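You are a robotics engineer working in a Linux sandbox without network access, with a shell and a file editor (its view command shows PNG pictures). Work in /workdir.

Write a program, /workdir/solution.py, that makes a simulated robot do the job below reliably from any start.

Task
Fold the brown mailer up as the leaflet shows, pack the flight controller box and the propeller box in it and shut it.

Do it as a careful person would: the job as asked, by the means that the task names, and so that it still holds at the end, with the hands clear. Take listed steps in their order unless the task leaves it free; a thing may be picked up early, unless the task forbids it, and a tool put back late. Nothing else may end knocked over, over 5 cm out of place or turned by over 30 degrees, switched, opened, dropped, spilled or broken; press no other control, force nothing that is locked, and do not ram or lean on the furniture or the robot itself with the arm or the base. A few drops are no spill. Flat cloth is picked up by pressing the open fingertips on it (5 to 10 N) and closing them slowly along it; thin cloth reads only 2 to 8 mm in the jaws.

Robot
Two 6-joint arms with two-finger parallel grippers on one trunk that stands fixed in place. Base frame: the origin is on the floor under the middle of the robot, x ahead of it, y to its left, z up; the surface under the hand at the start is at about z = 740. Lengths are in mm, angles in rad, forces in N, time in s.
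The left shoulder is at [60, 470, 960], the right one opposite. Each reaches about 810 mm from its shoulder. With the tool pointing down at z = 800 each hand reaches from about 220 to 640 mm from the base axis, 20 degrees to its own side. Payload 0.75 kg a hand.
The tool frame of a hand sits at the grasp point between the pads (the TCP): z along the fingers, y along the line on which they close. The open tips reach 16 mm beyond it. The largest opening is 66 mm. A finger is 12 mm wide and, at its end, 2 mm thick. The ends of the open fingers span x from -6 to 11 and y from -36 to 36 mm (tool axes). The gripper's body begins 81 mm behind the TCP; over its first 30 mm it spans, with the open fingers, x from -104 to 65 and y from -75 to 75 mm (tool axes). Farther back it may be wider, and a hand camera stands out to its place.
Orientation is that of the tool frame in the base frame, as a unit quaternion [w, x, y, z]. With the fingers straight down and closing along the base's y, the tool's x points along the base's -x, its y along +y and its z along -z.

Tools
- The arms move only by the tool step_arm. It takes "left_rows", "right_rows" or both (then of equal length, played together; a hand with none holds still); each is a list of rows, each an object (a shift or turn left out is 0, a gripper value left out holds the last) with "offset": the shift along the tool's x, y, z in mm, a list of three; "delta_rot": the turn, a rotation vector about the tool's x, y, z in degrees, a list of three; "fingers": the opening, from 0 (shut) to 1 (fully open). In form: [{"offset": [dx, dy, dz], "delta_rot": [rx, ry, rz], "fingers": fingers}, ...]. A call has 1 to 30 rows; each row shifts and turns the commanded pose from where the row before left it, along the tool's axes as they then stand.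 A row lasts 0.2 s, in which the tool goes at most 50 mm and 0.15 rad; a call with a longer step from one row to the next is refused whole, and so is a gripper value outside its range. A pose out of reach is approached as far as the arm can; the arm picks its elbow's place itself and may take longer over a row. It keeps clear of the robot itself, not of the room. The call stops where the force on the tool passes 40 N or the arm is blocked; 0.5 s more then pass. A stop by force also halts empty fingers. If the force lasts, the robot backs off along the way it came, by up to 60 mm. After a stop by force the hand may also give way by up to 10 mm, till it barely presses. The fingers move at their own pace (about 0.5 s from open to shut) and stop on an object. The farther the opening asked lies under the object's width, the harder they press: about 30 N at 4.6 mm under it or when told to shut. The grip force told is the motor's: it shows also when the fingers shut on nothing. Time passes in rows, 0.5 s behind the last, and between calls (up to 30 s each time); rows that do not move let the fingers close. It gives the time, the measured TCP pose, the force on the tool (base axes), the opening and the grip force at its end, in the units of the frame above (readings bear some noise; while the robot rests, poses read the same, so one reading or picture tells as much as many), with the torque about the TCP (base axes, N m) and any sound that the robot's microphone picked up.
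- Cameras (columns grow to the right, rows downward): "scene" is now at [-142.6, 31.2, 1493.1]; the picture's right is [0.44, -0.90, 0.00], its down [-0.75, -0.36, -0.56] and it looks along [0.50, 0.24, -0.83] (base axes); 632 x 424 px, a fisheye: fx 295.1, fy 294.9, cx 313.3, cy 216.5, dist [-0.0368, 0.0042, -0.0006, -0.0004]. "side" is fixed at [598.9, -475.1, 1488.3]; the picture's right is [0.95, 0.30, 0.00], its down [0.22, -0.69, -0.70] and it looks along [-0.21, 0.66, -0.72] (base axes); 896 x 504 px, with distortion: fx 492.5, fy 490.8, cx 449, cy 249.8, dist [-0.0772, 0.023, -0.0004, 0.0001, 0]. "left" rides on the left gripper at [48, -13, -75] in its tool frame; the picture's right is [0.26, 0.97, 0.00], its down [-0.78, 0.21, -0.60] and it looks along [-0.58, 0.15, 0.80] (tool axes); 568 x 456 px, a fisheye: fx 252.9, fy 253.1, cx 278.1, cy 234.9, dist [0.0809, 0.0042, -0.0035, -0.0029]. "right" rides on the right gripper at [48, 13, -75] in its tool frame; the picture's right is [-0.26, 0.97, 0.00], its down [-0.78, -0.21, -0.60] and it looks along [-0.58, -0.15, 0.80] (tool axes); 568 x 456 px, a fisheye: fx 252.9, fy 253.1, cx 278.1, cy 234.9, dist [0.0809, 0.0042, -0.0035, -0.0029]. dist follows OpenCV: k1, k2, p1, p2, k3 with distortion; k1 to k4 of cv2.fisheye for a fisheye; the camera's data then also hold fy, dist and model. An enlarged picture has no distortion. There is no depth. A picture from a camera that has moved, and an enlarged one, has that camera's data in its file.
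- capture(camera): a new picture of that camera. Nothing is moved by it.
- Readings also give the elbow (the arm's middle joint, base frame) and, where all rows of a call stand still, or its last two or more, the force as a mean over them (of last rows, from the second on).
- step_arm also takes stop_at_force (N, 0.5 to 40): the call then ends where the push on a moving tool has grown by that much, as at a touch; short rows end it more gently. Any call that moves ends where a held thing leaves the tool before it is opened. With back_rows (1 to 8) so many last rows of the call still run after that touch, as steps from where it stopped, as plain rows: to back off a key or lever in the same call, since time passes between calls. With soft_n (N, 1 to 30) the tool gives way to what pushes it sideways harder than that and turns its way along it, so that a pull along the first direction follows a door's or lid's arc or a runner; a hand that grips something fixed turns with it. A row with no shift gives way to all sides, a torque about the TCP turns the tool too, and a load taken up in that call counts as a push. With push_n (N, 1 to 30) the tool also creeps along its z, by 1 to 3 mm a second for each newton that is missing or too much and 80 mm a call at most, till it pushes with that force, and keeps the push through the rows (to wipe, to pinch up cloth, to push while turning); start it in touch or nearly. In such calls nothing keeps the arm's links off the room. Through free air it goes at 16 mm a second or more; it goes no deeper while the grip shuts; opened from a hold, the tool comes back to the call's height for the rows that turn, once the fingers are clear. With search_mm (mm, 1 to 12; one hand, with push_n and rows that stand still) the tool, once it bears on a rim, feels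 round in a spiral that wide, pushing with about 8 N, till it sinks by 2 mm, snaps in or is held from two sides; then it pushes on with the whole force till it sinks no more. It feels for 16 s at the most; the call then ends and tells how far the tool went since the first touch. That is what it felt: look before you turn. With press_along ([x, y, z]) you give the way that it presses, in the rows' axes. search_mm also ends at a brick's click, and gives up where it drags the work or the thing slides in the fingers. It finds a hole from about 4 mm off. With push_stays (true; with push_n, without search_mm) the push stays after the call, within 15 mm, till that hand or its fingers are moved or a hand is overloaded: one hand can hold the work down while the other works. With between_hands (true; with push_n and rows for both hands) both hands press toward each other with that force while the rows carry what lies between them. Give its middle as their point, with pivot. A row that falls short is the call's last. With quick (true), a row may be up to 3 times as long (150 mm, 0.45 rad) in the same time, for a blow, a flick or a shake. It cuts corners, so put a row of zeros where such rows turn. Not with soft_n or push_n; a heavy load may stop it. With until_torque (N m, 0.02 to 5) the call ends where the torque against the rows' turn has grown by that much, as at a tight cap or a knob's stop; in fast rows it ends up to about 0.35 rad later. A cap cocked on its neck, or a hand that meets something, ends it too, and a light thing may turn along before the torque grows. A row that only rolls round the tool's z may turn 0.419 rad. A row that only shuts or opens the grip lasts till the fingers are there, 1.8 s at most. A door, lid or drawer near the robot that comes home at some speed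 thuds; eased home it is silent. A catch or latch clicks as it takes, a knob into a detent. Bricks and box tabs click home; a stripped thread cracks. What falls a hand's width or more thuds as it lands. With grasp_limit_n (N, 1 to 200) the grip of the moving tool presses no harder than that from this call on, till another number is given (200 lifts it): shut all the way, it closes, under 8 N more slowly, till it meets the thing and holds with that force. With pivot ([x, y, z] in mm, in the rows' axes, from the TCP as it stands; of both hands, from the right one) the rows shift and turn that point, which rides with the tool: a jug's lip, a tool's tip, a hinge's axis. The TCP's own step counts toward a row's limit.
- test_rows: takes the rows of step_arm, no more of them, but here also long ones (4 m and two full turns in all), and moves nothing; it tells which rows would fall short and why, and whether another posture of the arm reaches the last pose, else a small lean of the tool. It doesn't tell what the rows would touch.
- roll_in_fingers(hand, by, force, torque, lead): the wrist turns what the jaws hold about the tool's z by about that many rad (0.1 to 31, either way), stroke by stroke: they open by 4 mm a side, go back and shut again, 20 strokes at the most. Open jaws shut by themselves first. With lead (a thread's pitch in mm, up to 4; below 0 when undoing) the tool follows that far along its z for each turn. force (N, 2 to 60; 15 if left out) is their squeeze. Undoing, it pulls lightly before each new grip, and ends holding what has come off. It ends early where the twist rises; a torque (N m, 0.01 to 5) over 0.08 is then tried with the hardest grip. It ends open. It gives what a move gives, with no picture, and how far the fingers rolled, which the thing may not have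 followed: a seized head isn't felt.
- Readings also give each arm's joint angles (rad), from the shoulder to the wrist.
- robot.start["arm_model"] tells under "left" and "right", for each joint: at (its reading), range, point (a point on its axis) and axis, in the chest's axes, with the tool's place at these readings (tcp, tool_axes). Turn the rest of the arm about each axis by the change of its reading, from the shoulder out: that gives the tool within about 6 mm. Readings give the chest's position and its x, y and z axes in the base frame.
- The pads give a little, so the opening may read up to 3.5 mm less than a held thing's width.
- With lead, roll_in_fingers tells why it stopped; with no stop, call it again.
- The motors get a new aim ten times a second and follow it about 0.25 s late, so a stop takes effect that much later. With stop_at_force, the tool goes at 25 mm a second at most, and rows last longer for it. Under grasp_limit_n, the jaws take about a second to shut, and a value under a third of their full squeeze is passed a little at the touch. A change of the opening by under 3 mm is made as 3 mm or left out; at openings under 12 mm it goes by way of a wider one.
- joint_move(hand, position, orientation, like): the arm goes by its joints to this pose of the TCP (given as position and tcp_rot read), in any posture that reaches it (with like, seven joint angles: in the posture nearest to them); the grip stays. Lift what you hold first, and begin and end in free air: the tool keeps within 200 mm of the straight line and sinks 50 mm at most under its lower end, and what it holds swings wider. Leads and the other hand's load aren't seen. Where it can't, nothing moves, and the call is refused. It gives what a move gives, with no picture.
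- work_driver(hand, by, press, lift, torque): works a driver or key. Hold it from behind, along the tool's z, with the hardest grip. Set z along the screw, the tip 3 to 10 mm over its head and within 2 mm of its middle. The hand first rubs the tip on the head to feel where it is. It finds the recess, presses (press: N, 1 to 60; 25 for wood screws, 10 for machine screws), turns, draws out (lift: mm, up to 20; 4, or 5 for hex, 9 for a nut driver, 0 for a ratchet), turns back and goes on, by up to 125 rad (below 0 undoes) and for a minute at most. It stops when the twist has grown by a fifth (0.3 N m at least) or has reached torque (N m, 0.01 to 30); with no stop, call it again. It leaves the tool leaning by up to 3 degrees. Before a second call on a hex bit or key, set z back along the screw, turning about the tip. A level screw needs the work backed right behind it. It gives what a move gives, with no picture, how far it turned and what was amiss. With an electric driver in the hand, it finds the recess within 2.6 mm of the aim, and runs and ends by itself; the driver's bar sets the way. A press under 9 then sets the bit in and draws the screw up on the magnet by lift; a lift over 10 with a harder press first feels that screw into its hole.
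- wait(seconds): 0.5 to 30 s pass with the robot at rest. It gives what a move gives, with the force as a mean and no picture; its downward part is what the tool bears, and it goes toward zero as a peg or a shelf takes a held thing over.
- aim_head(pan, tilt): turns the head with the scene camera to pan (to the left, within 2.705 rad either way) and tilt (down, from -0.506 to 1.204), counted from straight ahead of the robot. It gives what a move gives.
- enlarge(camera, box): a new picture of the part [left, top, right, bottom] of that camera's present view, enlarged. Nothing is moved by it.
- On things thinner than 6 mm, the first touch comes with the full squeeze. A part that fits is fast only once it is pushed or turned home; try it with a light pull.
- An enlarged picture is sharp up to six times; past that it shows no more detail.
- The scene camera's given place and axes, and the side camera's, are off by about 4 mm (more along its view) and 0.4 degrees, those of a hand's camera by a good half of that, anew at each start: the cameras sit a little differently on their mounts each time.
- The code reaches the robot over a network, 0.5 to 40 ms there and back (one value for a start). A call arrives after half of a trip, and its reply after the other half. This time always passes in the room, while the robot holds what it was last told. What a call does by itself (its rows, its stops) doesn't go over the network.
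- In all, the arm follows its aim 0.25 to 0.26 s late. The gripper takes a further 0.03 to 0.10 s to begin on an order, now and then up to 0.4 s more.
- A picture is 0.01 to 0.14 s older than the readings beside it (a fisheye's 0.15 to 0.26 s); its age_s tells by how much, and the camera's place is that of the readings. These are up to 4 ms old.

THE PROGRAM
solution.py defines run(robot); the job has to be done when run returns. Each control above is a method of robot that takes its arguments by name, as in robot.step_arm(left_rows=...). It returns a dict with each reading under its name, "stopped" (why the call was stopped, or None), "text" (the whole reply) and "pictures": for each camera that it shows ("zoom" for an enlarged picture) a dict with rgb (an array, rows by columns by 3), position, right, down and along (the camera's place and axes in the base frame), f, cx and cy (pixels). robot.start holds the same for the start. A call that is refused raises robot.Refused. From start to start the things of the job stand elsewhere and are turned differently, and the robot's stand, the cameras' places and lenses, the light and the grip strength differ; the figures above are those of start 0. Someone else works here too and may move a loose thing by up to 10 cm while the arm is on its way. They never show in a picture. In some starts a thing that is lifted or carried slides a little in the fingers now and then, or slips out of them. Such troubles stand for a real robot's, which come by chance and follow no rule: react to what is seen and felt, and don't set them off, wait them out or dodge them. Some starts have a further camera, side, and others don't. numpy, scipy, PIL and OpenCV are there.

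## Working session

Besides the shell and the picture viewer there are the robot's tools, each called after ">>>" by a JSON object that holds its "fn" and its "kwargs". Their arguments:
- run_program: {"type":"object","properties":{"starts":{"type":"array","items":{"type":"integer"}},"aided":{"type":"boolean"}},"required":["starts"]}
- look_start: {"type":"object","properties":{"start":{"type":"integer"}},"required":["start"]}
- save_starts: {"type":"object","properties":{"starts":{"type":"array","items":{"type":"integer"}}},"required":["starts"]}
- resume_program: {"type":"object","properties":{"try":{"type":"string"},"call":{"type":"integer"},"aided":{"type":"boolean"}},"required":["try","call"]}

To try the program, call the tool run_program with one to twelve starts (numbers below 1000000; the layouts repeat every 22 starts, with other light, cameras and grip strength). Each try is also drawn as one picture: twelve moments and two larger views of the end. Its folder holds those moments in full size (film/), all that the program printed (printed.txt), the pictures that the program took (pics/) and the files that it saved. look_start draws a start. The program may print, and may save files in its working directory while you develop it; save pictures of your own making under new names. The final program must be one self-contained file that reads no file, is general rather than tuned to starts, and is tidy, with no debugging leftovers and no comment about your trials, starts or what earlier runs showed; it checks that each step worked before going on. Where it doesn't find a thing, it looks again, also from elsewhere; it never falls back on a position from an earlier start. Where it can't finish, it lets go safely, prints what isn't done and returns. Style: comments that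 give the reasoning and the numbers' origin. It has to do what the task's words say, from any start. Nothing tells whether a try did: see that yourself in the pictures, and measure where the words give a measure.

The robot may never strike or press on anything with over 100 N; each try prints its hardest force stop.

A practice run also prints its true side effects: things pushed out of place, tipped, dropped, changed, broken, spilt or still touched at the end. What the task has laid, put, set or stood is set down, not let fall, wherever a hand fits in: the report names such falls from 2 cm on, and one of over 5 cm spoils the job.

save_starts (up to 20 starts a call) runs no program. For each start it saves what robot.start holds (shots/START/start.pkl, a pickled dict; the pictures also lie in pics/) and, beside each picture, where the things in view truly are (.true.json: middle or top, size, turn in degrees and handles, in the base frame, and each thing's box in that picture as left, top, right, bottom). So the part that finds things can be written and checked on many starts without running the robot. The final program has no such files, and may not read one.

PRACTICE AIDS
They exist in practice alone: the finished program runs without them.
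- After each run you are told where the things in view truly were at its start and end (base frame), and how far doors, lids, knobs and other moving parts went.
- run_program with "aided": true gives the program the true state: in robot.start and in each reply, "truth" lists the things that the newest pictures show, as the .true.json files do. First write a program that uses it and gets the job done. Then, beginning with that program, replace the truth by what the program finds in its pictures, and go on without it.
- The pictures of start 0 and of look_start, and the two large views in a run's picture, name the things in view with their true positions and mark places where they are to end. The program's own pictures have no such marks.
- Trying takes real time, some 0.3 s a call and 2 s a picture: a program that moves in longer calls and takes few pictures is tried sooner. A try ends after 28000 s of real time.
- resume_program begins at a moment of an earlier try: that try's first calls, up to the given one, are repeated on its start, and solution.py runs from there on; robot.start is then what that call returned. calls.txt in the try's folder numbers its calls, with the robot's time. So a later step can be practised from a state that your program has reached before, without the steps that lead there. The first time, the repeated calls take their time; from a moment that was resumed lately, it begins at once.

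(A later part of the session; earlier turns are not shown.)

>>> {"fn": "run_program", "kwargs": {"starts": [104,106,109,101,102,111,100,107,10,42,13,31], "aided": true}}

```text
start 104: the program ran to its end; ended at 621 s after 282 calls; force stops 0; side effects: none; picture: runs/056_start104/film.png
truly, at the start (base frame, mm): brown mailer middle [372.0, 79.0, 741.0], turned -61.0 degrees; flight controller box middle [295.0, -166.0, 749.0], turned -104.0 degrees; brown mailer inside top [375.0, 81.0, 743.0], turned -61.0 degrees; propeller box middle [341.0, 465.0, 749.0], turned 19.0 degrees; brown mailer front wall middle [295.0, 36.0, 741.0], turned to 0.0 degrees (shut 90.0, open 0.0); brown mailer right front ear middle [352.0, -64.0, 741.0], turned to -0.0 degrees (shut 90.0, open 0.0); brown mailer left lid wing middle [473.0, 256.0, 741.0], turned to 0.0 degrees (shut 90.0, open 0.0); brown mailer right outer wall middle [433.0, -30.0, 741.0], turned to -0.0 degrees (shut 90.0, open 0.0); brown mailer left back ear middle [391.0, 222.0, 741.0], turned to 0.0 degrees (shut 90.0, open 0.0); brown mailer left front ear middle [240.0, 137.0, 741.0], turned to -0.0 degrees (shut 90.0, open 0.0); brown mailer right wall top middle [450.0, -60.0, 741.0], turned to 0.0 degrees (shut 90.0, open 0.0); brown mailer right inner wall middle [466.0, -90.0, 741.0], turned to 0.0 degrees (shut 90.0, open 0.0); brown mailer left inner wall middle [277.0, 248.0, 741.0], turned to 0.0 degrees (shut 90.0, open 0.0); brown mailer left outer wall middle [310.0, 188.0, 741.0], turned to -0.0 degrees (shut 90.0, open 0.0); brown mailer back wall middle [448.0, 122.0, 741.0], turned to -0.0 degrees (shut 90.0, open 0.0); brown mailer left wall top middle [293.0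, 218.0, 741.0], turned to 0.0 degrees (shut 90.0, open 0.0)
truly, at the end (base frame, mm): brown mailer middle [364.0, 85.0, 742.0], turned -92.0 degrees; flight controller box middle [567.0, -126.0, 749.0], turned -180.0 degrees; brown mailer inside top [368.0, 85.0, 743.0], turned -92.0 degrees; propeller box middle [397.0, 506.0, 749.0], turned 59.0 degrees; brown mailer left inner wall middle [369.0, 279.0, 742.0], turned to -0.0 degrees (shut 90.0, open 0.0); brown mailer right inner wall middle [358.0, -109.0, 742.0], turned to -0.0 degrees (shut 90.0, open 0.0); brown mailer right lid wing middle [438.0, -22.0, 855.0], turned to 0.4 degrees (shut 90.0, open 0.0); brown mailer left lid wing middle [441.0, 188.0, 856.0], turned to 8.1 degrees (shut 90.0, open 0.0); brown mailer left wall top middle [368.0, 245.0, 742.0], turned to 0.7 degrees (shut 90.0, open 0.0); brown mailer right wall top middle [359.0, -74.0, 742.0], turned to 0.8 degrees (shut 90.0, open 0.0); small white pack middle [378.0, -243.0, 749.0], turned -86.0 degrees; small blue pack middle [298.0, -243.0, 749.0], turned -88.0 degrees; brown mailer right outer wall middle [360.0, -40.0, 741.0], turned to -0.0 degrees (shut 90.0, open 0.0); brown mailer left outer wall middle [367.0, 210.0, 742.0], turned to 0.0 degrees (shut 90.0, open 0.0); brown mailer right front ear middle [329.0, -2.0, 772.0], turned to 94.2 degrees (shut 90.0, open 0.0); brown mailer left back ear middle [397.0, 173.0, 771.0], turned to 93.4 degrees (shut 90.0, open 0.0)
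truly, parts that move: brown mailer front wall turns from 90 (shut) to 0 (open) degrees: 0 at the start, 0 to 149.9 on the way, 89.6 at the end; brown mailer right front ear turns from 90 (shut) to 0 (open) degrees: -0 at the start, -40.3 to 172 on the way, 94.2 at the end; brown mailer left lid wing turns from 90 (shut) to 0 (open) degrees: 0 at the start, -5.9 to 24.8 on the way, 8.1 at the end; brown mailer right outer wall turns from 90 (shut) to 0 (open) degrees: -0 at the start, -0.1 to 0.9 on the way, -0 at the end; brown mailer left back ear turns from 90 (shut) to 0 (open) degrees: 0 at the start, -75.4 to 172 on the way, 93.4 at the end; brown mailer left front ear turns from 90 (shut) to 0 (open) degrees: -0 at the start, -37.7 to 172 on the way, 95.5 at the end; brown mailer right wall top turns from 90 (shut) to 0 (open) degrees: 0 at the start, 0 to 1 on the way, 0.8 at the end; brown mailer right inner wall turns from 90 (shut) to 0 (open) degrees: 0 at the start, 0 to 0 on the way, -0 at the end

start 106: the program ran to its end; ended at 669 s after 308 calls; force stops 0; side effects: none; picture: runs/056_start106/film.png
truly, at the start (base frame, mm): brown mailer middle [399.0, 131.0, 741.0], turned -45.0 degrees; flight controller box middle [331.0, -158.0, 749.0], turned -141.0 degrees; brown mailer inside top [402.0, 134.0, 743.0], turned -45.0 degrees; propeller box middle [350.0, 441.0, 749.0], turned -125.0 degrees; brown mailer left back ear middle [379.0, 274.0, 741.0], turned to 0.0 degrees (shut 90.0, open 0.0); brown mailer left wall top middle [286.0, 244.0, 741.0], turned to 0.0 degrees (shut 90.0, open 0.0); brown mailer left outer wall middle [311.0, 219.0, 741.0], turned to -0.0 degrees (shut 90.0, open 0.0); brown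 mailer left inner wall middle [261.0, 268.0, 741.0], turned to 0.0 degrees (shut 90.0, open 0.0); brown mailer left lid wing middle [448.0, 329.0, 741.0], turned to 0.0 degrees (shut 90.0, open 0.0); brown mailer back wall middle [461.0, 194.0, 741.0], turned to -0.0 degrees (shut 90.0, open 0.0); brown mailer left front ear middle [257.0, 150.0, 741.0], turned to -0.0 degrees (shut 90.0, open 0.0); brown mailer lid middle [522.0, 255.0, 741.0], turned to -0.0 degrees (shut 90.0, open 0.0); brown mailer front wall middle [338.0, 69.0, 741.0], turned to 0.0 degrees (shut 90.0, open 0.0); brown mailer right front ear middle [420.0, -11.0, 741.0], turned to -0.0 degrees (shut 90.0, open 0.0); brown mailer tuck flap middle [580.0, 314.0, 741.0], turned to -0.0 degrees (shut 90.0, open 0.0); brown mailer right back ear middle [542.0, 112.0, 741.0], turned to 0.0 degrees (shut 90.0, open 0.0)
truly, at the end (base frame, mm): brown mailer middle [372.0, 87.0, 742.0], turned -90.0 degrees; flight controller box middle [562.0, -121.0, 749.0], turned -180.0 degrees; brown mailer inside top [376.0, 87.0, 743.0], turned -90.0 degrees; propeller box middle [389.0, 505.0, 749.0], turned -123.0 degrees; brown mailer right inner wall middle [371.0, -107.0, 742.0], turned to -0.1 degrees (shut 90.0, open 0.0); brown mailer left inner wall middle [372.0, 281.0, 742.0], turned to 0.0 degrees (shut 90.0, open 0.0); brown mailer right lid wing middle [450.0, -19.0, 854.0], turned to 0.3 degrees (shut 90.0, open 0.0); brown mailer right wall top middle [372.0, -73.0, 742.0], turned to 0.9 degrees (shut 90.0, open 0.0); brown mailer left wall top middle [372.0, 247.0, 742.0], turned to 0.9 degrees (shut 90.0, open 0.0); brown mailer left lid wing middle [449.0, 192.0, 855.0], turned to 2.9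 degrees (shut 90.0, open 0.0); small white pack middle [378.0, -243.0, 749.0], turned -86.0 degrees; brown mailer right outer wall middle [372.0, -38.0, 741.0], turned to -0.0 degrees (shut 90.0, open 0.0); small blue pack middle [298.0, -243.0, 749.0], turned -88.0 degrees; brown mailer left outer wall middle [372.0, 212.0, 742.0], turned to 0.0 degrees (shut 90.0, open 0.0); brown mailer right front ear middle [340.0, -1.0, 772.0], turned to 94.3 degrees (shut 90.0, open 0.0); brown mailer right back ear middle [402.0, 0.0, 771.0], turned to 97.5 degrees (shut 90.0, open 0.0)
truly, parts that move: brown mailer left back ear turns from 90 (shut) to 0 (open) degrees: 0 at the start, -75.2 to 171.8 on the way, 93.2 at the end; brown mailer left wall top turns from 90 (shut) to 0 (open) degrees: 0 at the start, 0 to 2.4 on the way, 0.9 at the end; brown mailer left outer wall turns from 90 (shut) to 0 (open) degrees: -0 at the start, -2.7 to 0.2 on the way, 0 at the end; brown mailer left inner wall turns from 90 (shut) to 0 (open) degrees: 0 at the start, 0 to 0 on the way, 0 at the end; brown mailer left lid wing turns from 90 (shut) to 0 (open) degrees: 0 at the start, -15.1 to 25.4 on the way, 2.9 at the end; brown mailer back wall turns from 90 (shut) to 0 (open) degrees: -0 at the start, -0.1 to 160.1 on the way, 92.4 at the end; brown mailer left front ear turns from 90 (shut) to 0 (open) degrees: -0 at the start, -37.5 to 172 on the way, 95.1 at the end; brown mailer lid turns from 90 (shut) to 0 (open) degrees: -0 at the start, -59.8 to 7.2 on the way, -20.4 at the end

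start 109: the program ran to its end; ended at 551 s after 238 calls; force stops 0; side effects: none; picture: runs/056_start109/film.png
truly, at the start (base frame, mm): brown mailer middle [344.0, 130.0, 741.0], turned -83.0 degrees; flight controller box middle [377.0, -171.0, 749.0], turned -123.0 degrees; brown mailer inside top [348.0, 130.0, 743.0], turned -83.0 degrees; propeller box middle [487.0, 363.0, 749.0], turned 87.0 degrees; brown mailer right inner wall middle [367.0, -63.0, 741.0], turned to 0.0 degrees (shut 90.0, open 0.0); brown mailer right wall top middle [363.0, -29.0, 741.0], turned to 0.0 degrees (shut 90.0, open 0.0); brown mailer right outer wall middle [359.0, 6.0, 741.0], turned to -0.0 degrees (shut 90.0, open 0.0); brown mailer right front ear middle [272.0, 5.0, 741.0], turned to -0.0 degrees (shut 90.0, open 0.0); brown mailer left back ear middle [417.0, 254.0, 741.0], turned to 0.0 degrees (shut 90.0, open 0.0); brown mailer left inner wall middle [321.0, 323.0, 741.0], turned to 0.0 degrees (shut 90.0, open 0.0); brown mailer left wall top middle [325.0, 289.0, 741.0], turned to 0.0 degrees (shut 90.0, open 0.0); brown mailer right back ear middle [444.0, 26.0, 741.0], turned to 0.0 degrees (shut 90.0, open 0.0); brown mailer left outer wall middle [329.0, 254.0, 741.0], turned to -0.0 degrees (shut 90.0, open 0.0); brown mailer left lid wing middle [505.0, 255.0, 741.0], turned to 0.0 degrees (shut 90.0, open 0.0); small white pack middle [328.0, -243.0, 749.0], turned -86.0 degrees; small blue pack middle [248.0, -243.0, 749.0], turned -88.0 degrees
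truly, at the end (base frame, mm): brown mailer middle [372.0, 79.0, 742.0], turned -91.0 degrees; flight controller box middle [566.0, -133.0, 749.0], turned 176.0 degrees; brown mailer inside top [376.0, 79.0, 743.0], turned -91.0 degrees; propeller box middle [406.0, 502.0, 749.0], turned 55.0 degrees; brown mailer right inner wall middle [367.0, -115.0, 742.0], turned to -0.1 degrees (shut 90.0, open 0.0); brown mailer left inner wall middle [377.0, 273.0, 742.0], turned to 0.0 degrees (shut 90.0, open 0.0); brown mailer right lid wing middle [447.0, -28.0, 855.0], turned to 0.3 degrees (shut 90.0, open 0.0); brown mailer right wall top middle [368.0, -81.0, 742.0], turned to 0.9 degrees (shut 90.0, open 0.0); small white pack middle [328.0, -243.0, 749.0], turned -86.0 degrees; brown mailer left lid wing middle [451.0, 182.0, 855.0], turned to 3.2 degrees (shut 90.0, open 0.0); brown mailer left wall top middle [376.0, 239.0, 742.0], turned to 0.8 degrees (shut 90.0, open 0.0); brown mailer right outer wall middle [369.0, -46.0, 742.0], turned to -0.0 degrees (shut 90.0, open 0.0); brown mailer left outer wall middle [375.0, 204.0, 741.0], turned to 0.0 degrees (shut 90.0, open 0.0); brown mailer right back ear middle [400.0, -11.0, 771.0], turned to 91.9 degrees (shut 90.0, open 0.0); brown mailer right front ear middle [338.0, -8.0, 772.0], turned to 94.1 degrees (shut 90.0, open 0.0); brown mailer left back ear middle [405.0, 167.0, 771.0], turned to 91.4 degrees (shut 90.0, open 0.0)
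truly, parts that move: brown mailer right inner wall turns from 90 (shut) to 0 (open) degrees: 0 at the start, -0.1 to 0 on the way, -0.1 at the end; brown mailer right wall top turns from 90 (shut) to 0 (open) degrees: 0 at the start, 0 to 1.3 on the way, 0.9 at the end; brown mailer right outer wall turns from 90 (shut) to 0 (open) degrees: -0 at the start, -0.1 to 0.6 on the way, -0 at the end; brown mailer right front ear turns from 90 (shut) to 0 (open) degrees: -0 at the start, -39.4 to 172 on the way, 94.1 at the end; brown mailer left back ear turns from 90 (shut) to 0 (open) degrees: 0 at the start, -75 to 167.7 on the way, 91.4 at the end; brown mailer left inner wall turns from 90 (shut) to 0 (open) degrees: 0 at the start, 0 to 0 on the way, 0 at the end; brown mailer left wall top turns from 90 (shut) to 0 (open) degrees: 0 at the start, 0 to 1.5 on the way, 0.8 at the end; brown mailer right back ear turns from 90 (shut) to 0 (open) degrees: 0 at the start, -75 to 169.1 on the way, 91.9 at the end

start 101: the program ran to its end; ended at 594 s after 262 calls; force stops 0; side effects: none; picture: runs/056_start101/film.png
truly, at the start (base frame, mm): brown mailer middle [352.0, 108.0, 741.0], turned -111.0 degrees; flight controller box middle [400.0, -145.0, 749.0], turned 100.0 degrees; brown mailer inside top [355.0, 107.0, 743.0], turned -111.0 degrees; propeller box middle [335.0, 379.0, 749.0], turned -175.0 degrees; brown mailer left inner wall middle [421.0, 289.0, 741.0], turned to 0.0 degrees (shut 90.0, open 0.0); brown mailer left wall top middle [408.0, 257.0, 741.0], turned to 0.0 degrees (shut 90.0, open 0.0); brown mailer left outer wall middle [396.0, 225.0, 741.0], turned to -0.0 degrees (shut 90.0, open 0.0); brown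 mailer left front ear middle [311.0, 246.0, 741.0], turned to -0.0 degrees (shut 90.0, open 0.0); brown mailer right wall top middle [295.0, -42.0, 741.0], turned to 0.0 degrees (shut 90.0, open 0.0); brown mailer right inner wall middle [283.0, -74.0, 741.0], turned to 0.0 degrees (shut 90.0, open 0.0); brown mailer left back ear middle [473.0, 185.0, 741.0], turned to 0.0 degrees (shut 90.0, open 0.0); brown mailer right outer wall middle [307.0, -9.0, 741.0], turned to -0.0 degrees (shut 90.0, open 0.0); brown mailer right front ear middle [230.0, 31.0, 741.0], turned to -0.0 degrees (shut 90.0, open 0.0); brown mailer right back ear middle [392.0, -30.0, 741.0], turned to 0.0 degrees (shut 90.0, open 0.0); brown mailer front wall middle [270.0, 139.0, 741.0], turned to 0.0 degrees (shut 90.0, open 0.0); brown mailer left lid wing middle [552.0, 144.0, 741.0], turned to 0.0 degrees (shut 90.0, open 0.0)
truly, at the end (base frame, mm): brown mailer middle [369.0, 79.0, 742.0], turned -93.0 degrees; flight controller box middle [560.0, -129.0, 749.0], turned 179.0 degrees; brown mailer inside top [373.0, 79.0, 743.0], turned -93.0 degrees; propeller box middle [396.0, 501.0, 749.0], turned 55.0 degrees; brown mailer right inner wall middle [360.0, -115.0, 742.0], turned to -0.1 degrees (shut 90.0, open 0.0); brown mailer left inner wall middle [377.0, 273.0, 742.0], turned to 0.2 degrees (shut 90.0, open 0.0); brown mailer right lid wing middle [442.0, -30.0, 854.0], turned to 0.3 degrees (shut 90.0, open 0.0); small white pack middle [378.0, -243.0, 749.0], turned -86.0 degrees; brown mailer right wall top middle [361.0, -81.0, 742.0], turned to 0.8 degrees (shut 90.0, open 0.0); brown mailer left wall top middle [376.0, 239.0, 742.0], turned to 0.8 degrees (shut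 90.0, open 0.0); brown mailer left lid wing middle [450.0, 181.0, 855.0], turned to 2.6 degrees (shut 90.0, open 0.0); small blue pack middle [298.0, -243.0, 749.0], turned -88.0 degrees; brown mailer right outer wall middle [363.0, -46.0, 741.0], turned to -0.0 degrees (shut 90.0, open 0.0); brown mailer left outer wall middle [374.0, 204.0, 741.0], turned to -0.0 degrees (shut 90.0, open 0.0); brown mailer right front ear middle [333.0, -8.0, 772.0], turned to 93.8 degrees (shut 90.0, open 0.0); brown mailer right back ear middle [395.0, -9.0, 771.0], turned to 97.7 degrees (shut 90.0, open 0.0)
truly, parts that move: brown mailer left inner wall turns from 90 (shut) to 0 (open) degrees: 0 at the start, 0 to 0.5 on the way, 0.2 at the end; brown mailer left wall top turns from 90 (shut) to 0 (open) degrees: 0 at the start, -0.4 to 2.1 on the way, 0.8 at the end; brown mailer left outer wall turns from 90 (shut) to 0 (open) degrees: -0 at the start, -2.4 to 0.2 on the way, -0 at the end; brown mailer left front ear turns from 90 (shut) to 0 (open) degrees: -0 at the start, -36.9 to 172 on the way, 95.6 at the end; brown mailer right wall top turns from 90 (shut) to 0 (open) degrees: 0 at the start, 0 to 0.8 on the way, 0.8 at the end; brown mailer right inner wall turns from 90 (shut) to 0 (open) degrees: 0 at the start, -0.1 to 0 on the way, -0.1 at the end; brown mailer left back ear turns from 90 (shut) to 0 (open) degrees: 0 at the start, -75.1 to 171.5 on the way, 93 at the end; brown mailer right outer wall turns from 90 (shut) to 0 (open) degrees: -0 at the start, -0.1 to 0.8 on the way, -0 at the end

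start 102: the program ran to its end; ended at 581 s after 259 calls; force stops 0; side effects: none; picture: runs/056_start102/film.png
truly, at the start (base frame, mm): brown mailer middle [329.0, 149.0, 741.0], turned -62.0 degrees; flight controller box middle [305.0, -109.0, 749.0], turned 17.0 degrees; brown mailer inside top [333.0, 151.0, 743.0], turned -62.0 degrees; propeller box middle [367.0, 506.0, 749.0], turned -17.0 degrees; brown mailer right front ear middle [308.0, 7.0, 741.0], turned to -0.0 degrees (shut 90.0, open 0.0); brown mailer right outer wall middle [389.0, 39.0, 741.0], turned to -0.0 degrees (shut 90.0, open 0.0); brown mailer front wall middle [252.0, 107.0, 741.0], turned to 0.0 degrees (shut 90.0, open 0.0); brown mailer right wall top middle [405.0, 9.0, 741.0], turned to 0.0 degrees (shut 90.0, open 0.0); brown mailer right inner wall middle [422.0, -22.0, 741.0], turned to 0.0 degrees (shut 90.0, open 0.0); small white pack middle [328.0, -193.0, 749.0], turned -86.0 degrees; small blue pack middle [248.0, -193.0, 749.0], turned -88.0 degrees; brown mailer right back ear middle [460.0, 89.0, 741.0], turned to 0.0 degrees (shut 90.0, open 0.0); brown mailer back wall middle [407.0, 191.0, 741.0], turned to -0.0 degrees (shut 90.0, open 0.0); brown mailer left front ear middle [198.0, 209.0, 741.0], turned to -0.0 degrees (shut 90.0, open 0.0); brown mailer left lid wing middle [433.0, 325.0, 741.0], turned to 0.0 degrees (shut 90.0, open 0.0); small blue pack middle [328.0, -245.0, 749.0], turned -92.0 degrees
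truly, at the end (base frame, mm): brown mailer middle [373.0, 85.0, 742.0], turned -91.0 degrees; flight controller box middle [565.0, -126.0, 749.0], turned 179.0 degrees; brown mailer inside top [377.0, 85.0, 743.0], turned -91.0 degrees; propeller box middle [400.0, 508.0, 749.0], turned 55.0 degrees; brown mailer right inner wall middle [371.0, -109.0, 742.0], turned to 0.0 degrees (shut 90.0, open 0.0); brown mailer left inner wall middle [375.0, 279.0, 742.0], turned to -0.1 degrees (shut 90.0, open 0.0); small white pack middle [328.0, -193.0, 749.0], turned -86.0 degrees; brown mailer right lid wing middle [449.0, -21.0, 855.0], turned to 0.3 degrees (shut 90.0, open 0.0); brown mailer left lid wing middle [450.0, 190.0, 855.0], turned to 2.9 degrees (shut 90.0, open 0.0); brown mailer right wall top middle [371.0, -75.0, 742.0], turned to 0.8 degrees (shut 90.0, open 0.0); brown mailer left wall top middle [375.0, 245.0, 742.0], turned to 0.9 degrees (shut 90.0, open 0.0); small blue pack middle [328.0, -245.0, 749.0], turned -92.0 degrees; brown mailer right outer wall middle [372.0, -40.0, 741.0], turned to -0.0 degrees (shut 90.0, open 0.0); brown mailer left outer wall middle [375.0, 210.0, 742.0], turned to 0.0 degrees (shut 90.0, open 0.0); pack caddy middle [451.0, -245.0, 745.0], turned -90.0 degrees; brown mailer right back ear middle [402.0, -5.0, 771.0], turned to 91.1 degrees (shut 90.0, open 0.0)
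truly, parts that move: brown mailer right front ear turns from 90 (shut) to 0 (open) degrees: -0 at the start, -40.4 to 172 on the way, 94.6 at the end; brown mailer right outer wall turns from 90 (shut) to 0 (open) degrees: -0 at the start, -0.1 to 1.2 on the way, -0 at the end; brown mailer front wall turns from 90 (shut) to 0 (open) degrees: 0 at the start, 0 to 149.9 on the way, 89.6 at the end; brown mailer right wall top turns from 90 (shut) to 0 (open) degrees: 0 at the start, 0 to 1.2 on the way, 0.8 at the end; brown mailer right inner wall turns from 90 (shut) to 0 (open) degrees: 0 at the start, 0 to 0.1 on the way, 0 at the end; brown mailer right back ear turns from 90 (shut) to 0 (open) degrees: 0 at the start, -75.8 to 168.5 on the way, 91.1 at the end; brown mailer back wall turns from 90 (shut) to 0 (open) degrees: -0 at the start, -0.1 to 160.3 on the way, 92.3 at the end; brown mailer left front ear turns from 90 (shut) to 0 (open) degrees: -0 at the start, -35.8 to 172 on the way, 94.8 at the end

start 111: the program ran to its end; ended at 754 s after 359 calls; force stops 0; side effects: none; picture: runs/056_start111/film.png
truly, at the start (base frame, mm): brown mailer middle [406.0, 91.0, 741.0], turned -28.0 degrees; flight controller box middle [396.0, -130.0, 749.0], turned 136.0 degrees; brown mailer inside top [407.0, 95.0, 743.0], turned -28.0 degrees; propeller box middle [310.0, 434.0, 749.0], turned 49.0 degrees; brown mailer left lid wing middle [393.0, 295.0, 741.0], turned to 0.0 degrees (shut 90.0, open 0.0); brown mailer left back ear middle [344.0, 221.0, 741.0], turned to 0.0 degrees (shut 90.0, open 0.0); brown mailer front wall middle [365.0, 13.0, 741.0], turned to 0.0 degrees (shut 90.0, open 0.0); brown mailer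 left front ear middle [263.0, 68.0, 741.0], turned to -0.0 degrees (shut 90.0, open 0.0); brown mailer lid middle [486.0, 246.0, 741.0], turned to -0.0 degrees (shut 90.0, open 0.0); brown mailer tuck flap middle [525.0, 319.0, 741.0], turned to -0.0 degrees (shut 90.0, open 0.0); brown mailer back wall middle [446.0, 169.0, 741.0], turned to -0.0 degrees (shut 90.0, open 0.0); brown mailer right front ear middle [467.0, -39.0, 741.0], turned to -0.0 degrees (shut 90.0, open 0.0); brown mailer left outer wall middle [295.0, 149.0, 741.0], turned to -0.0 degrees (shut 90.0, open 0.0); brown mailer left wall top middle [264.0, 165.0, 741.0], turned to 0.0 degrees (shut 90.0, open 0.0); brown mailer left inner wall middle [234.0, 181.0, 741.0], turned to 0.0 degrees (shut 90.0, open 0.0); small blue pack middle [248.0, -243.0, 749.0], turned -88.0 degrees
truly, at the end (base frame, mm): brown mailer middle [371.0, 87.0, 742.0], turned -91.0 degrees; flight controller box middle [564.0, -123.0, 749.0], turned -180.0 degrees; brown mailer inside top [375.0, 87.0, 743.0], turned -91.0 degrees; propeller box middle [392.0, 506.0, 749.0], turned 57.0 degrees; brown mailer left inner wall middle [375.0, 281.0, 742.0], turned to -0.1 degrees (shut 90.0, open 0.0); brown mailer right inner wall middle [368.0, -107.0, 742.0], turned to -0.1 degrees (shut 90.0, open 0.0); brown mailer right lid wing middle [447.0, -19.0, 855.0], turned to 0.3 degrees (shut 90.0, open 0.0); brown mailer right wall top middle [369.0, -73.0, 742.0], turned to 0.8 degrees (shut 90.0, open 0.0); brown mailer left wall top middle [374.0, 247.0, 742.0], turned to 0.7 degrees (shut 90.0, open 0.0); brown mailer left lid wing middle [450.0, 191.0, 855.0], turned to 1.2 degrees (shut 90.0, open 0.0); small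 white pack middle [328.0, -243.0, 749.0], turned -86.0 degrees; brown mailer right outer wall middle [369.0, -38.0, 742.0], turned to -0.0 degrees (shut 90.0, open 0.0); brown mailer left outer wall middle [374.0, 212.0, 741.0], turned to 0.0 degrees (shut 90.0, open 0.0); brown mailer right back ear middle [400.0, 0.0, 771.0], turned to 97.3 degrees (shut 90.0, open 0.0); brown mailer right front ear middle [338.0, 0.0, 772.0], turned to 94.3 degrees (shut 90.0, open 0.0); brown mailer left front ear middle [341.0, 176.0, 772.0], turned to 94.7 degrees (shut 90.0, open 0.0)
truly, parts that move: brown mailer left lid wing turns from 90 (shut) to 0 (open) degrees: 0 at the start, -24 to 24.5 on the way, 1.2 at the end; brown mailer left back ear turns from 90 (shut) to 0 (open) degrees: 0 at the start, -76.1 to 172 on the way, 93.7 at the end; brown mailer front wall turns from 90 (shut) to 0 (open) degrees: 0 at the start, 0 to 149.4 on the way, 89.1 at the end; brown mailer left front ear turns from 90 (shut) to 0 (open) degrees: -0 at the start, -37.5 to 172 on the way, 94.7 at the end; brown mailer lid turns from 90 (shut) to 0 (open) degrees: -0 at the start, -57.9 to 6.9 on the way, -18.9 at the end; brown mailer tuck flap turns from 90 (shut) to 0 (open) degrees: -0 at the start, -1.2 to -0 on the way, -0.8 at the end; brown mailer back wall turns from 90 (shut) to 0 (open) degrees: -0 at the start, -0.1 to 160.4 on the way, 92.4 at the end; brown mailer right front ear turns from 90 (shut) to 0 (open) degrees: -0 at the start, -38.1 to 172 on the way, 94.3 at the end

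start 100: the program ran to its end; ended at 665 s after 299 calls; force stops 0; side effects: none; picture: runs/056_start100/film.png
truly, at the start (base frame, mm): brown mailer middle [391.0, 174.0, 741.0], turned -132.0 degrees; flight controller box middle [316.0, -163.0, 749.0], turned -32.0 degrees; brown mailer inside top [394.0, 171.0, 743.0], turned -132.0 degrees; propeller box middle [366.0, 424.0, 749.0], turned 163.0 degrees; brown mailer left front ear middle [403.0, 317.0, 741.0], turned to -0.0 degrees (shut 90.0, open 0.0); brown mailer right inner wall middle [261.0, 29.0, 741.0], turned to 0.0 degrees (shut 90.0, open 0.0); brown mailer front wall middle [325.0, 232.0, 741.0], turned to 0.0 degrees (shut 90.0, open 0.0); brown mailer right wall top middle [284.0, 55.0, 741.0], turned to 0.0 degrees (shut 90.0, open 0.0); brown mailer right outer wall middle [307.0, 81.0, 741.0], turned to -0.0 degrees (shut 90.0, open 0.0); brown mailer right back ear middle [378.0, 30.0, 741.0], turned to 0.0 degrees (shut 90.0, open 0.0); brown mailer left outer wall middle [474.0, 267.0, 741.0], turned to -0.0 degrees (shut 90.0, open 0.0); brown mailer left wall top middle [497.0, 293.0, 741.0], turned to 0.0 degrees (shut 90.0, open 0.0); brown mailer left inner wall middle [520.0, 318.0, 741.0], turned to 0.0 degrees (shut 90.0, open 0.0); brown mailer right lid wing middle [451.0, -21.0, 741.0], turned to 0.0 degrees (shut 90.0, open 0.0); brown mailer right front ear middle [249.0, 146.0, 741.0], turned to -0.0 degrees (shut 90.0, open 0.0); brown mailer back wall middle [456.0, 115.0, 741.0], turned to -0.0 degrees (shut 90.0, open 0.0)
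truly, at the end (base frame, mm): brown mailer middle [368.0, 85.0, 742.0], turned -90.0 degrees; flight controller box middle [561.0, -120.0, 749.0], turned -179.0 degrees; brown mailer inside top [372.0, 85.0, 743.0], turned -90.0 degrees; propeller box middle [391.0, 508.0, 749.0], turned -122.0 degrees; brown mailer right inner wall middle [367.0, -109.0, 742.0], turned to -0.1 degrees (shut 90.0, open 0.0); brown mailer left inner wall middle [368.0, 279.0, 742.0], turned to 0.2 degrees (shut 90.0, open 0.0); brown mailer right lid wing middle [445.0, -20.0, 855.0], turned to 0.3 degrees (shut 90.0, open 0.0); brown mailer right wall top middle [367.0, -75.0, 742.0], turned to 0.8 degrees (shut 90.0, open 0.0); brown mailer left lid wing middle [444.0, 190.0, 855.0], turned to 2.9 degrees (shut 90.0, open 0.0); small white pack middle [378.0, -243.0, 749.0], turned -86.0 degrees; brown mailer left wall top middle [368.0, 245.0, 742.0], turned to 1.1 degrees (shut 90.0, open 0.0); small blue pack middle [298.0, -243.0, 749.0], turned -88.0 degrees; brown mailer right outer wall middle [367.0, -40.0, 742.0], turned to -0.0 degrees (shut 90.0, open 0.0); brown mailer left outer wall middle [368.0, 210.0, 741.0], turned to 0.0 degrees (shut 90.0, open 0.0); brown mailer right back ear middle [398.0, -4.0, 771.0], turned to 92.1 degrees (shut 90.0, open 0.0); brown mailer right front ear middle [336.0, -3.0, 772.0], turned to 94.6 degrees (shut 90.0, open 0.0)
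truly, parts that move: brown mailer left front ear turns from 90 (shut) to 0 (open) degrees: -0 at the start, -35.4 to 172 on the way, 95.2 at the end; brown mailer right inner wall turns from 90 (shut) to 0 (open) degrees: 0 at the start, -0.1 to 0 on the way, -0.1 at the end; brown mailer front wall turns from 90 (shut) to 0 (open) degrees: 0 at the start, 0 to 149.9 on the way, 89.6 at the end; brown mailer right wall top turns from 90 (shut) to 0 (open) degrees: 0 at the start, 0 to 0.9 on the way, 0.8 at the end; brown mailer right outer wall turns from 90 (shut) to 0 (open) degrees: -0 at the start, -0.1 to 0.9 on the way, -0 at the end; brown mailer right back ear turns from 90 (shut) to 0 (open) degrees: 0 at the start, -74.6 to 169.9 on the way, 92.1 at the end; brown mailer left outer wall turns from 90 (shut) to 0 (open) degrees: -0 at the start, -2.9 to 0.2 on the way, 0 at the end; brown mailer left wall top turns from 90 (shut) to 0 (open) degrees: 0 at the start, -0.5 to 2.5 on the way, 1.1 at the end

start 107: the program ran to its end; ended at 624 s after 281 calls; force stops 0; side effects: none; picture: runs/056_start107/film.png
truly, at the start (base frame, mm): brown mailer middle [328.0, 109.0, 741.0], turned -121.0 degrees; flight controller box middle [388.0, -170.0, 749.0], turned -22.0 degrees; brown mailer inside top [331.0, 107.0, 743.0], turned -121.0 degrees; propeller box middle [324.0, 376.0, 749.0], turned -22.0 degrees; brown mailer left inner wall middle [428.0, 276.0, 741.0], turned to 0.0 degrees (shut 90.0, open 0.0); brown mailer right back ear middle [343.0, -34.0, 741.0], turned to 0.0 degrees (shut 90.0, open 0.0); brown mailer left wall top middle [410.0, 246.0, 741.0], turned to 0.0 degrees (shut 90.0, open 0.0); brown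 mailer right lid wing middle [423.0, -71.0, 741.0], turned to 0.0 degrees (shut 90.0, open 0.0); brown mailer right outer wall middle [263.0, 2.0, 741.0], turned to -0.0 degrees (shut 90.0, open 0.0); brown mailer right wall top middle [245.0, -28.0, 741.0], turned to 0.0 degrees (shut 90.0, open 0.0); brown mailer left outer wall middle [392.0, 216.0, 741.0], turned to -0.0 degrees (shut 90.0, open 0.0); brown mailer left front ear middle [313.0, 252.0, 741.0], turned to -0.0 degrees (shut 90.0, open 0.0); brown mailer back wall middle [403.0, 64.0, 741.0], turned to -0.0 degrees (shut 90.0, open 0.0); brown mailer right inner wall middle [228.0, -57.0, 741.0], turned to 0.0 degrees (shut 90.0, open 0.0); brown mailer lid middle [477.0, 19.0, 741.0], turned to -0.0 degrees (shut 90.0, open 0.0); brown mailer left back ear middle [461.0, 163.0, 741.0], turned to 0.0 degrees (shut 90.0, open 0.0)
truly, at the end (base frame, mm): brown mailer middle [364.0, 82.0, 742.0], turned -92.0 degrees; flight controller box middle [556.0, -139.0, 749.0], turned -1.0 degrees; brown mailer inside top [368.0, 82.0, 743.0], turned -92.0 degrees; propeller box middle [391.0, 500.0, 749.0], turned -124.0 degrees; brown mailer right inner wall middle [356.0, -112.0, 742.0], turned to -0.0 degrees (shut 90.0, open 0.0); brown mailer left inner wall middle [372.0, 276.0, 742.0], turned to 0.3 degrees (shut 90.0, open 0.0); brown mailer right lid wing middle [437.0, -26.0, 855.0], turned to 0.3 degrees (shut 90.0, open 0.0); brown mailer right wall top middle [358.0, -77.0, 742.0], turned to 0.8 degrees (shut 90.0, open 0.0); brown mailer left lid wing middle [446.0, 185.0, 855.0], turned to 0.4 degrees (shut 90.0, open 0.0); brown mailer left wall top middle [370.0, 242.0, 742.0], turned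 to 0.8 degrees (shut 90.0, open 0.0); small white pack middle [328.0, -243.0, 749.0], turned -86.0 degrees; brown mailer right outer wall middle [359.0, -42.0, 742.0], turned to -0.0 degrees (shut 90.0, open 0.0); brown mailer left outer wall middle [369.0, 207.0, 741.0], turned to 0.0 degrees (shut 90.0, open 0.0); brown mailer right front ear middle [329.0, -4.0, 772.0], turned to 94.9 degrees (shut 90.0, open 0.0); brown mailer right back ear middle [391.0, -5.0, 771.0], turned to 97.2 degrees (shut 90.0, open 0.0); brown mailer left back ear middle [398.0, 170.0, 771.0], turned to 92.7 degrees (shut 90.0, open 0.0)
truly, parts that move: brown mailer left inner wall turns from 90 (shut) to 0 (open) degrees: 0 at the start, 0 to 0.7 on the way, 0.3 at the end; brown mailer right back ear turns from 90 (shut) to 0 (open) degrees: 0 at the start, -74.5 to 172 on the way, 97.2 at the end; brown mailer left wall top turns from 90 (shut) to 0 (open) degrees: 0 at the start, -0.6 to 2.3 on the way, 0.8 at the end; brown mailer right lid wing turns from 90 (shut) to 0 (open) degrees: 0 at the start, 0 to 0.4 on the way, 0.3 at the end; brown mailer right outer wall turns from 90 (shut) to 0 (open) degrees: -0 at the start, -0.1 to 1 on the way, -0 at the end; brown mailer right wall top turns from 90 (shut) to 0 (open) degrees: 0 at the start, 0 to 0.8 on the way, 0.8 at the end; brown mailer left outer wall turns from 90 (shut) to 0 (open) degrees: -0 at the start, -2.7 to 0.2 on the way, 0 at the end; brown mailer left front ear turns from 90 (shut) to 0 (open) degrees: -0 at the start, -34.8 to 172 on the way, 95.2 at the end

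start 10: the program ran to its end; ended at 543 s after 239 calls; force stops 0; side effects: none; picture: runs/056_start10/film.png
truly, at the start (base frame, mm): brown mailer middle [332.0, 104.0, 741.0], turned -94.0 degrees; flight controller box middle [411.0, -163.0, 749.0], turned 106.0 degrees; brown mailer inside top [336.0, 103.0, 743.0], turned -94.0 degrees; propeller box middle [289.0, 433.0, 749.0], turned -72.0 degrees; brown mailer right outer wall middle [323.0, -21.0, 741.0], turned to -0.0 degrees (shut 90.0, open 0.0); brown mailer right front ear middle [237.0, -4.0, 741.0], turned to -0.0 degrees (shut 90.0, open 0.0); brown mailer right wall top middle [320.0, -56.0, 741.0], turned to 0.0 degrees (shut 90.0, open 0.0); brown mailer right inner wall middle [318.0, -90.0, 741.0], turned to 0.0 degrees (shut 90.0, open 0.0); brown mailer front wall middle [245.0, 110.0, 741.0], turned to -0.0 degrees (shut 90.0, open 0.0); brown mailer right back ear middle [410.0, -17.0, 741.0], turned to 0.0 degrees (shut 90.0, open 0.0); brown mailer back wall middle [420.0, 97.0, 741.0], turned to -0.0 degrees (shut 90.0, open 0.0); brown mailer right lid wing middle [499.0, -14.0, 741.0], turned to 0.0 degrees (shut 90.0, open 0.0); brown mailer left front ear middle [254.0, 225.0, 741.0], turned to -0.0 degrees (shut 90.0, open 0.0); small blue pack middle [298.0, -243.0, 749.0], turned -88.0 degrees; brown mailer left outer wall middle [341.0, 228.0, 741.0], turned to -0.0 degrees (shut 90.0, open 0.0); brown mailer lid middle [506.0, 91.0, 741.0], turned to -0.0 degrees (shut 90.0, open 0.0)
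truly, at the end (base frame, mm): brown mailer middle [374.0, 79.0, 741.0], turned -91.0 degrees; flight controller box middle [564.0, -126.0, 749.0], turned 179.0 degrees; brown mailer inside top [378.0, 78.0, 743.0], turned -91.0 degrees; propeller box middle [398.0, 504.0, 749.0], turned -123.0 degrees; brown mailer left inner wall middle [379.0, 273.0, 742.0], turned to -0.0 degrees (shut 90.0, open 0.0); brown mailer right inner wall middle [370.0, -116.0, 742.0], turned to -0.0 degrees (shut 90.0, open 0.0); brown mailer left lid wing middle [452.0, 182.0, 856.0], turned to 2.8 degrees (shut 90.0, open 0.0); brown mailer right lid wing middle [448.0, -28.0, 855.0], turned to 0.3 degrees (shut 90.0, open 0.0); small white pack middle [378.0, -243.0, 749.0], turned -86.0 degrees; brown mailer left wall top middle [378.0, 238.0, 742.0], turned to 0.8 degrees (shut 90.0, open 0.0); brown mailer right wall top middle [370.0, -81.0, 742.0], turned to 1.0 degrees (shut 90.0, open 0.0); small blue pack middle [298.0, -243.0, 749.0], turned -88.0 degrees; brown mailer left outer wall middle [377.0, 204.0, 742.0], turned to 0.0 degrees (shut 90.0, open 0.0); brown mailer right outer wall middle [371.0, -46.0, 741.0], turned to -0.0 degrees (shut 90.0, open 0.0); brown mailer left back ear middle [407.0, 167.0, 771.0], turned to 92.6 degrees (shut 90.0, open 0.0); brown mailer left front ear middle [345.0, 167.0, 772.0], turned to 94.9 degrees (shut 90.0, open 0.0)
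truly, parts that move: brown mailer right outer wall turns from 90 (shut) to 0 (open) degrees: -0 at the start, -0.1 to 2.1 on the way, -0 at the end; brown mailer right front ear turns from 90 (shut) to 0 (open) degrees: -0 at the start, -44 to 172 on the way, 94 at the end; brown mailer right wall top turns from 90 (shut) to 0 (open) degrees: 0 at the start, 0 to 1 on the way, 1 at the end; brown mailer right inner wall turns from 90 (shut) to 0 (open) degrees: 0 at the start, 0 to 0 on the way, -0 at the end; brown mailer front wall turns from 90 (shut) to 0 (open) degrees: -0 at the start, -0 to 150.8 on the way, 90.2 at the end; brown mailer right back ear turns from 90 (shut) to 0 (open) degrees: 0 at the start, -73.6 to 167.9 on the way, 91.1 at the end; brown mailer back wall turns from 90 (shut) to 0 (open) degrees: -0 at the start, -0.1 to 159.6 on the way, 92.4 at the end; brown mailer right lid wing turns from 90 (shut) to 0 (open) degrees: 0 at the start, 0 to 0.5 on the way, 0.3 at the end

start 42: the program ran to its end; ended at 781 s after 376 calls; force stops 0; side effects: none; picture: runs/056_start42/film.png
truly, at the start (base frame, mm): brown mailer middle [407.0, 248.0, 741.0], turned -168.0 degrees; flight controller box middle [350.0, -111.0, 749.0], turned -147.0 degrees; brown mailer inside top [407.0, 244.0, 743.0], turned -168.0 degrees; propeller box middle [356.0, 465.0, 749.0], turned -125.0 degrees; brown mailer right lid wing middle [341.0, 55.0, 741.0], turned to 0.0 degrees (shut 90.0, open 0.0); brown mailer right back ear middle [313.0, 139.0, 741.0], turned to 0.0 degrees (shut 90.0, open 0.0); brown mailer right wall top middle [250.0, 214.0, 741.0], turned to 0.0 degrees (shut 90.0, open 0.0); brown mailer lid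 middle [444.0, 78.0, 741.0], turned to -0.0 degrees (shut 90.0, open 0.0); brown mailer right inner wall middle [217.0, 207.0, 741.0], turned to 0.0 degrees (shut 90.0, open 0.0); brown mailer right outer wall middle [284.0, 221.0, 741.0], turned to -0.0 degrees (shut 90.0, open 0.0); brown mailer back wall middle [426.0, 162.0, 741.0], turned to -0.0 degrees (shut 90.0, open 0.0); brown mailer tuck flap middle [462.0, -3.0, 741.0], turned to -0.0 degrees (shut 90.0, open 0.0); brown mailer right front ear middle [276.0, 308.0, 741.0], turned to -0.0 degrees (shut 90.0, open 0.0); brown mailer front wall middle [388.0, 334.0, 741.0], turned to 0.0 degrees (shut 90.0, open 0.0); brown mailer left lid wing middle [547.0, 100.0, 741.0], turned to 0.0 degrees (shut 90.0, open 0.0); small blue pack middle [248.0, -243.0, 749.0], turned -88.0 degrees
truly, at the end (base frame, mm): brown mailer middle [373.0, 83.0, 741.0], turned -92.0 degrees; flight controller box middle [563.0, -127.0, 749.0], turned -180.0 degrees; brown mailer inside top [377.0, 83.0, 743.0], turned -92.0 degrees; propeller box middle [402.0, 505.0, 749.0], turned -124.0 degrees; brown mailer left inner wall middle [381.0, 277.0, 742.0], turned to 0.2 degrees (shut 90.0, open 0.0); brown mailer right inner wall middle [365.0, -111.0, 742.0], turned to -0.1 degrees (shut 90.0, open 0.0); brown mailer right lid wing middle [446.0, -25.0, 854.0], turned to 0.3 degrees (shut 90.0, open 0.0); brown mailer left wall top middle [380.0, 243.0, 742.0], turned to 0.8 degrees (shut 90.0, open 0.0); brown mailer right wall top middle [366.0, -76.0, 742.0], turned to 0.9 degrees (shut 90.0, open 0.0); brown mailer left lid wing middle [454.0, 185.0, 855.0], turned to 3.5 degrees (shut 90.0, open 0.0); small white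 pack middle [328.0, -243.0, 749.0], turned -86.0 degrees; brown mailer right outer wall middle [368.0, -42.0, 741.0], turned to -0.0 degrees (shut 90.0, open 0.0); brown mailer left outer wall middle [378.0, 208.0, 742.0], turned to 0.0 degrees (shut 90.0, open 0.0); brown mailer right back ear middle [400.0, -7.0, 771.0], turned to 90.9 degrees (shut 90.0, open 0.0); brown mailer right front ear middle [337.0, -3.0, 772.0], turned to 94.1 degrees (shut 90.0, open 0.0); brown mailer left back ear middle [407.0, 171.0, 771.0], turned to 92.8 degrees (shut 90.0, open 0.0)
truly, parts that move: brown mailer right lid wing turns from 90 (shut) to 0 (open) degrees: 0 at the start, 0 to 0.5 on the way, 0.3 at the end; brown mailer right back ear turns from 90 (shut) to 0 (open) degrees: 0 at the start, -74.7 to 167.2 on the way, 90.9 at the end; brown mailer right wall top turns from 90 (shut) to 0 (open) degrees: 0 at the start, 0 to 0.9 on the way, 0.9 at the end; brown mailer lid turns from 90 (shut) to 0 (open) degrees: -0 at the start, -60 to 7.3 on the way, -22.3 at the end; brown mailer right inner wall turns from 90 (shut) to 0 (open) degrees: 0 at the start, -0.1 to 0 on the way, -0.1 at the end; brown mailer right outer wall turns from 90 (shut) to 0 (open) degrees: -0 at the start, -0.1 to 1 on the way, -0 at the end; brown mailer back wall turns from 90 (shut) to 0 (open) degrees: -0 at the start, -0.1 to 159.9 on the way, 92.4 at the end; brown mailer tuck flap turns from 90 (shut) to 0 (open) degrees: -0 at the start, -0 to 0.3 on the way, 0.2 at the end

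start 13: the program ran to its end; ended at 550 s after 247 calls; force stops 0; side effects: none; picture: runs/056_start13/film.png
truly, at the start (base frame, mm): brown mailer middle [352.0, 108.0, 741.0], turned -111.0 degrees; flight controller box middle [400.0, -145.0, 749.0], turned 100.0 degrees; brown mailer inside top [355.0, 107.0, 743.0], turned -111.0 degrees; propeller box middle [335.0, 379.0, 749.0], turned -175.0 degrees; brown mailer right outer wall middle [307.0, -9.0, 741.0], turned to -0.0 degrees (shut 90.0, open 0.0); brown mailer left inner wall middle [420.0, 290.0, 741.0], turned to 0.0 degrees (shut 90.0, open 0.0); brown mailer right wall top middle [295.0, -41.0, 741.0], turned to 0.0 degrees (shut 90.0, open 0.0); brown mailer left wall top middle [408.0, 258.0, 741.0], turned to 0.0 degrees (shut 90.0, open 0.0); brown mailer right front ear middle [230.0, 31.0, 741.0], turned to -0.0 degrees (shut 90.0, open 0.0); brown mailer right inner wall middle [283.0, -73.0, 741.0], turned to 0.0 degrees (shut 90.0, open 0.0); brown mailer left outer wall middle [396.0, 225.0, 741.0], turned to -0.0 degrees (shut 90.0, open 0.0); brown mailer right back ear middle [392.0, -30.0, 741.0], turned to 0.0 degrees (shut 90.0, open 0.0); brown mailer left front ear middle [311.0, 246.0, 741.0], turned to -0.0 degrees (shut 90.0, open 0.0); brown mailer front wall middle [270.0, 139.0, 741.0], turned to 0.0 degrees (shut 90.0, open 0.0); brown mailer left back ear middle [473.0, 185.0, 741.0], turned to 0.0 degrees (shut 90.0, open 0.0); brown mailer back wall middle [434.0, 77.0, 741.0], turned to -0.0 degrees (shut 90.0, open 0.0)
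truly, at the end (base frame, mm): brown mailer middle [374.0, 78.0, 741.0], turned -90.0 degrees; flight controller box middle [567.0, -128.0, 749.0], turned 180.0 degrees; brown mailer inside top [378.0, 78.0, 743.0], turned -90.0 degrees; propeller box middle [397.0, 503.0, 749.0], turned -124.0 degrees; brown mailer right inner wall middle [372.0, -116.0, 742.0], turned to -0.0 degrees (shut 90.0, open 0.0); brown mailer left inner wall middle [375.0, 272.0, 742.0], turned to -0.0 degrees (shut 90.0, open 0.0); small white pack middle [378.0, -243.0, 749.0], turned -86.0 degrees; brown mailer right wall top middle [373.0, -82.0, 742.0], turned to 1.0 degrees (shut 90.0, open 0.0); brown mailer left lid wing middle [453.0, 183.0, 854.0], turned to 0.7 degrees (shut 90.0, open 0.0); brown mailer right lid wing middle [452.0, -28.0, 854.0], turned to 0.4 degrees (shut 90.0, open 0.0); brown mailer left wall top middle [375.0, 238.0, 742.0], turned to 0.8 degrees (shut 90.0, open 0.0); small blue pack middle [298.0, -243.0, 749.0], turned -88.0 degrees; brown mailer right outer wall middle [373.0, -47.0, 741.0], turned to -0.0 degrees (shut 90.0, open 0.0); brown mailer left outer wall middle [375.0, 203.0, 742.0], turned to 0.0 degrees (shut 90.0, open 0.0); brown mailer right back ear middle [404.0, -16.0, 771.0], turned to 79.8 degrees (shut 90.0, open 0.0); small blue pack middle [378.0, -295.0, 749.0], turned -92.0 degrees
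truly, parts that move: brown mailer right outer wall turns from 90 (shut) to 0 (open) degrees: -0 at the start, -0.1 to 0.9 on the way, -0 at the end; brown mailer left inner wall turns from 90 (shut) to 0 (open) degrees: 0 at the start, 0 to 0 on the way, -0 at the end; brown mailer right wall top turns from 90 (shut) to 0 (open) degrees: 0 at the start, 0 to 1 on the way, 1 at the end; brown mailer left wall top turns from 90 (shut) to 0 (open) degrees: 0 at the start, 0 to 2.3 on the way, 0.8 at the end; brown mailer right front ear turns from 90 (shut) to 0 (open) degrees: -0 at the start, -43.6 to 172 on the way, 94.5 at the end; brown mailer right inner wall turns from 90 (shut) to 0 (open) degrees: 0 at the start, 0 to 0 on the way, -0 at the end; brown mailer left outer wall turns from 90 (shut) to 0 (open) degrees: -0 at the start, -2.5 to 0.1 on the way, 0 at the end; brown mailer right back ear turns from 90 (shut) to 0 (open) degrees: 0 at the start, -74.9 to 160.1 on the way, 79.8 at the end
moving the propeller box: a finger has come down on top of the propeller box

start 31: the program ran to its end; ended at 746 s after 344 calls; force stops 0; side effects: none; picture: runs/056_start31/film.png
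truly, at the start (base frame, mm): brown mailer middle [384.0, 177.0, 741.0], turned -46.0 degrees; flight controller box middle [392.0, -68.0, 749.0], turned -66.0 degrees; brown mailer inside top [387.0, 180.0, 743.0], turned -46.0 degrees; propeller box middle [307.0, 442.0, 749.0], turned 31.0 degrees; brown mailer front wall middle [322.0, 116.0, 741.0], turned to 0.0 degrees (shut 90.0, open 0.0); brown mailer right front ear middle [402.0, 35.0, 741.0], turned to -0.0 degrees (shut 90.0, open 0.0); brown mailer left front ear middle [242.0, 199.0, 741.0], turned to -0.0 degrees (shut 90.0, open 0.0); brown mailer right outer wall middle [472.0, 88.0, 741.0], turned to -0.0 degrees (shut 90.0, open 0.0); brown mailer right wall top middle [496.0, 63.0, 741.0], turned to 0.0 degrees (shut 90.0, open 0.0); brown mailer left back ear middle [366.0, 320.0, 741.0], turned to 0.0 degrees (shut 90.0, open 0.0); brown mailer left lid wing middle [436.0, 375.0, 741.0], turned to 0.0 degrees (shut 90.0, open 0.0); brown mailer right inner wall middle [520.0, 38.0, 741.0], turned to 0.0 degrees (shut 90.0, open 0.0); brown mailer left inner wall middle [249.0, 317.0, 741.0], turned to 0.0 degrees (shut 90.0, open 0.0); brown mailer left outer wall middle [297.0, 267.0, 741.0], turned to -0.0 degrees (shut 90.0, open 0.0); brown mailer left wall top middle [273.0, 292.0, 741.0], turned to -0.0 degrees (shut 90.0, open 0.0); small blue pack middle [298.0, -243.0, 749.0], turned -88.0 degrees
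truly, at the end (base frame, mm): brown mailer middle [369.0, 83.0, 741.0], turned -90.0 degrees; flight controller box middle [565.0, -125.0, 749.0], turned 1.0 degrees; brown mailer inside top [373.0, 83.0, 743.0], turned -90.0 degrees; propeller box middle [393.0, 502.0, 749.0], turned -124.0 degrees; brown mailer right inner wall middle [370.0, -111.0, 742.0], turned to -0.1 degrees (shut 90.0, open 0.0); brown mailer left inner wall middle [368.0, 277.0, 742.0], turned to -0.0 degrees (shut 90.0, open 0.0); small white pack middle [378.0, -243.0, 749.0], turned -86.0 degrees; brown mailer left lid wing middle [446.0, 189.0, 855.0], turned to 2.2 degrees (shut 90.0, open 0.0); brown mailer right wall top middle [370.0, -77.0, 742.0], turned to 0.8 degrees (shut 90.0, open 0.0); brown mailer left wall top middle [368.0, 243.0, 742.0], turned to 0.7 degrees (shut 90.0, open 0.0); brown mailer right lid wing middle [448.0, -22.0, 854.0], turned to 0.2 degrees (shut 90.0, open 0.0); small blue pack middle [298.0, -243.0, 749.0], turned -88.0 degrees; brown mailer right outer wall middle [370.0, -42.0, 742.0], turned to 0.0 degrees (shut 90.0, open 0.0); brown mailer left outer wall middle [368.0, 208.0, 742.0], turned to 0.0 degrees (shut 90.0, open 0.0); brown mailer right back ear middle [400.0, -6.0, 771.0], turned to 91.8 degrees (shut 90.0, open 0.0); brown mailer left back ear middle [399.0, 171.0, 771.0], turned to 93.3 degrees (shut 90.0, open 0.0)
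truly, parts that move: brown mailer front wall turns from 90 (shut) to 0 (open) degrees: 0 at the start, 0 to 150.2 on the way, 88.6 at the end; brown mailer right front ear turns from 90 (shut) to 0 (open) degrees: -0 at the start, -41.8 to 172 on the way, 94.3 at the end; brown mailer left front ear turns from 90 (shut) to 0 (open) degrees: -0 at the start, -36.7 to 172 on the way, 95.6 at the end; brown mailer right outer wall turns from 90 (shut) to 0 (open) degrees: -0 at the start, -0.1 to 1.2 on the way, 0 at the end; brown mailer right wall top turns from 90 (shut) to 0 (open) degrees: 0 at the start, 0 to 1.3 on the way, 0.8 at the end; brown mailer left back ear turns from 90 (shut) to 0 (open) degrees: 0 at the start, -75.6 to 171.8 on the way, 93.3 at the end; brown mailer left lid wing turns from 90 (shut) to 0 (open) degrees: 0 at the start, -23.8 to 24.8 on the way, 2.2 at the end; brown mailer right inner wall turns from 90 (shut) to 0 (open) degrees: 0 at the start, -0.1 to 0 on the way, -0.1 at the end
moving the flight controller box: the flight controller box is not in the fingers
```

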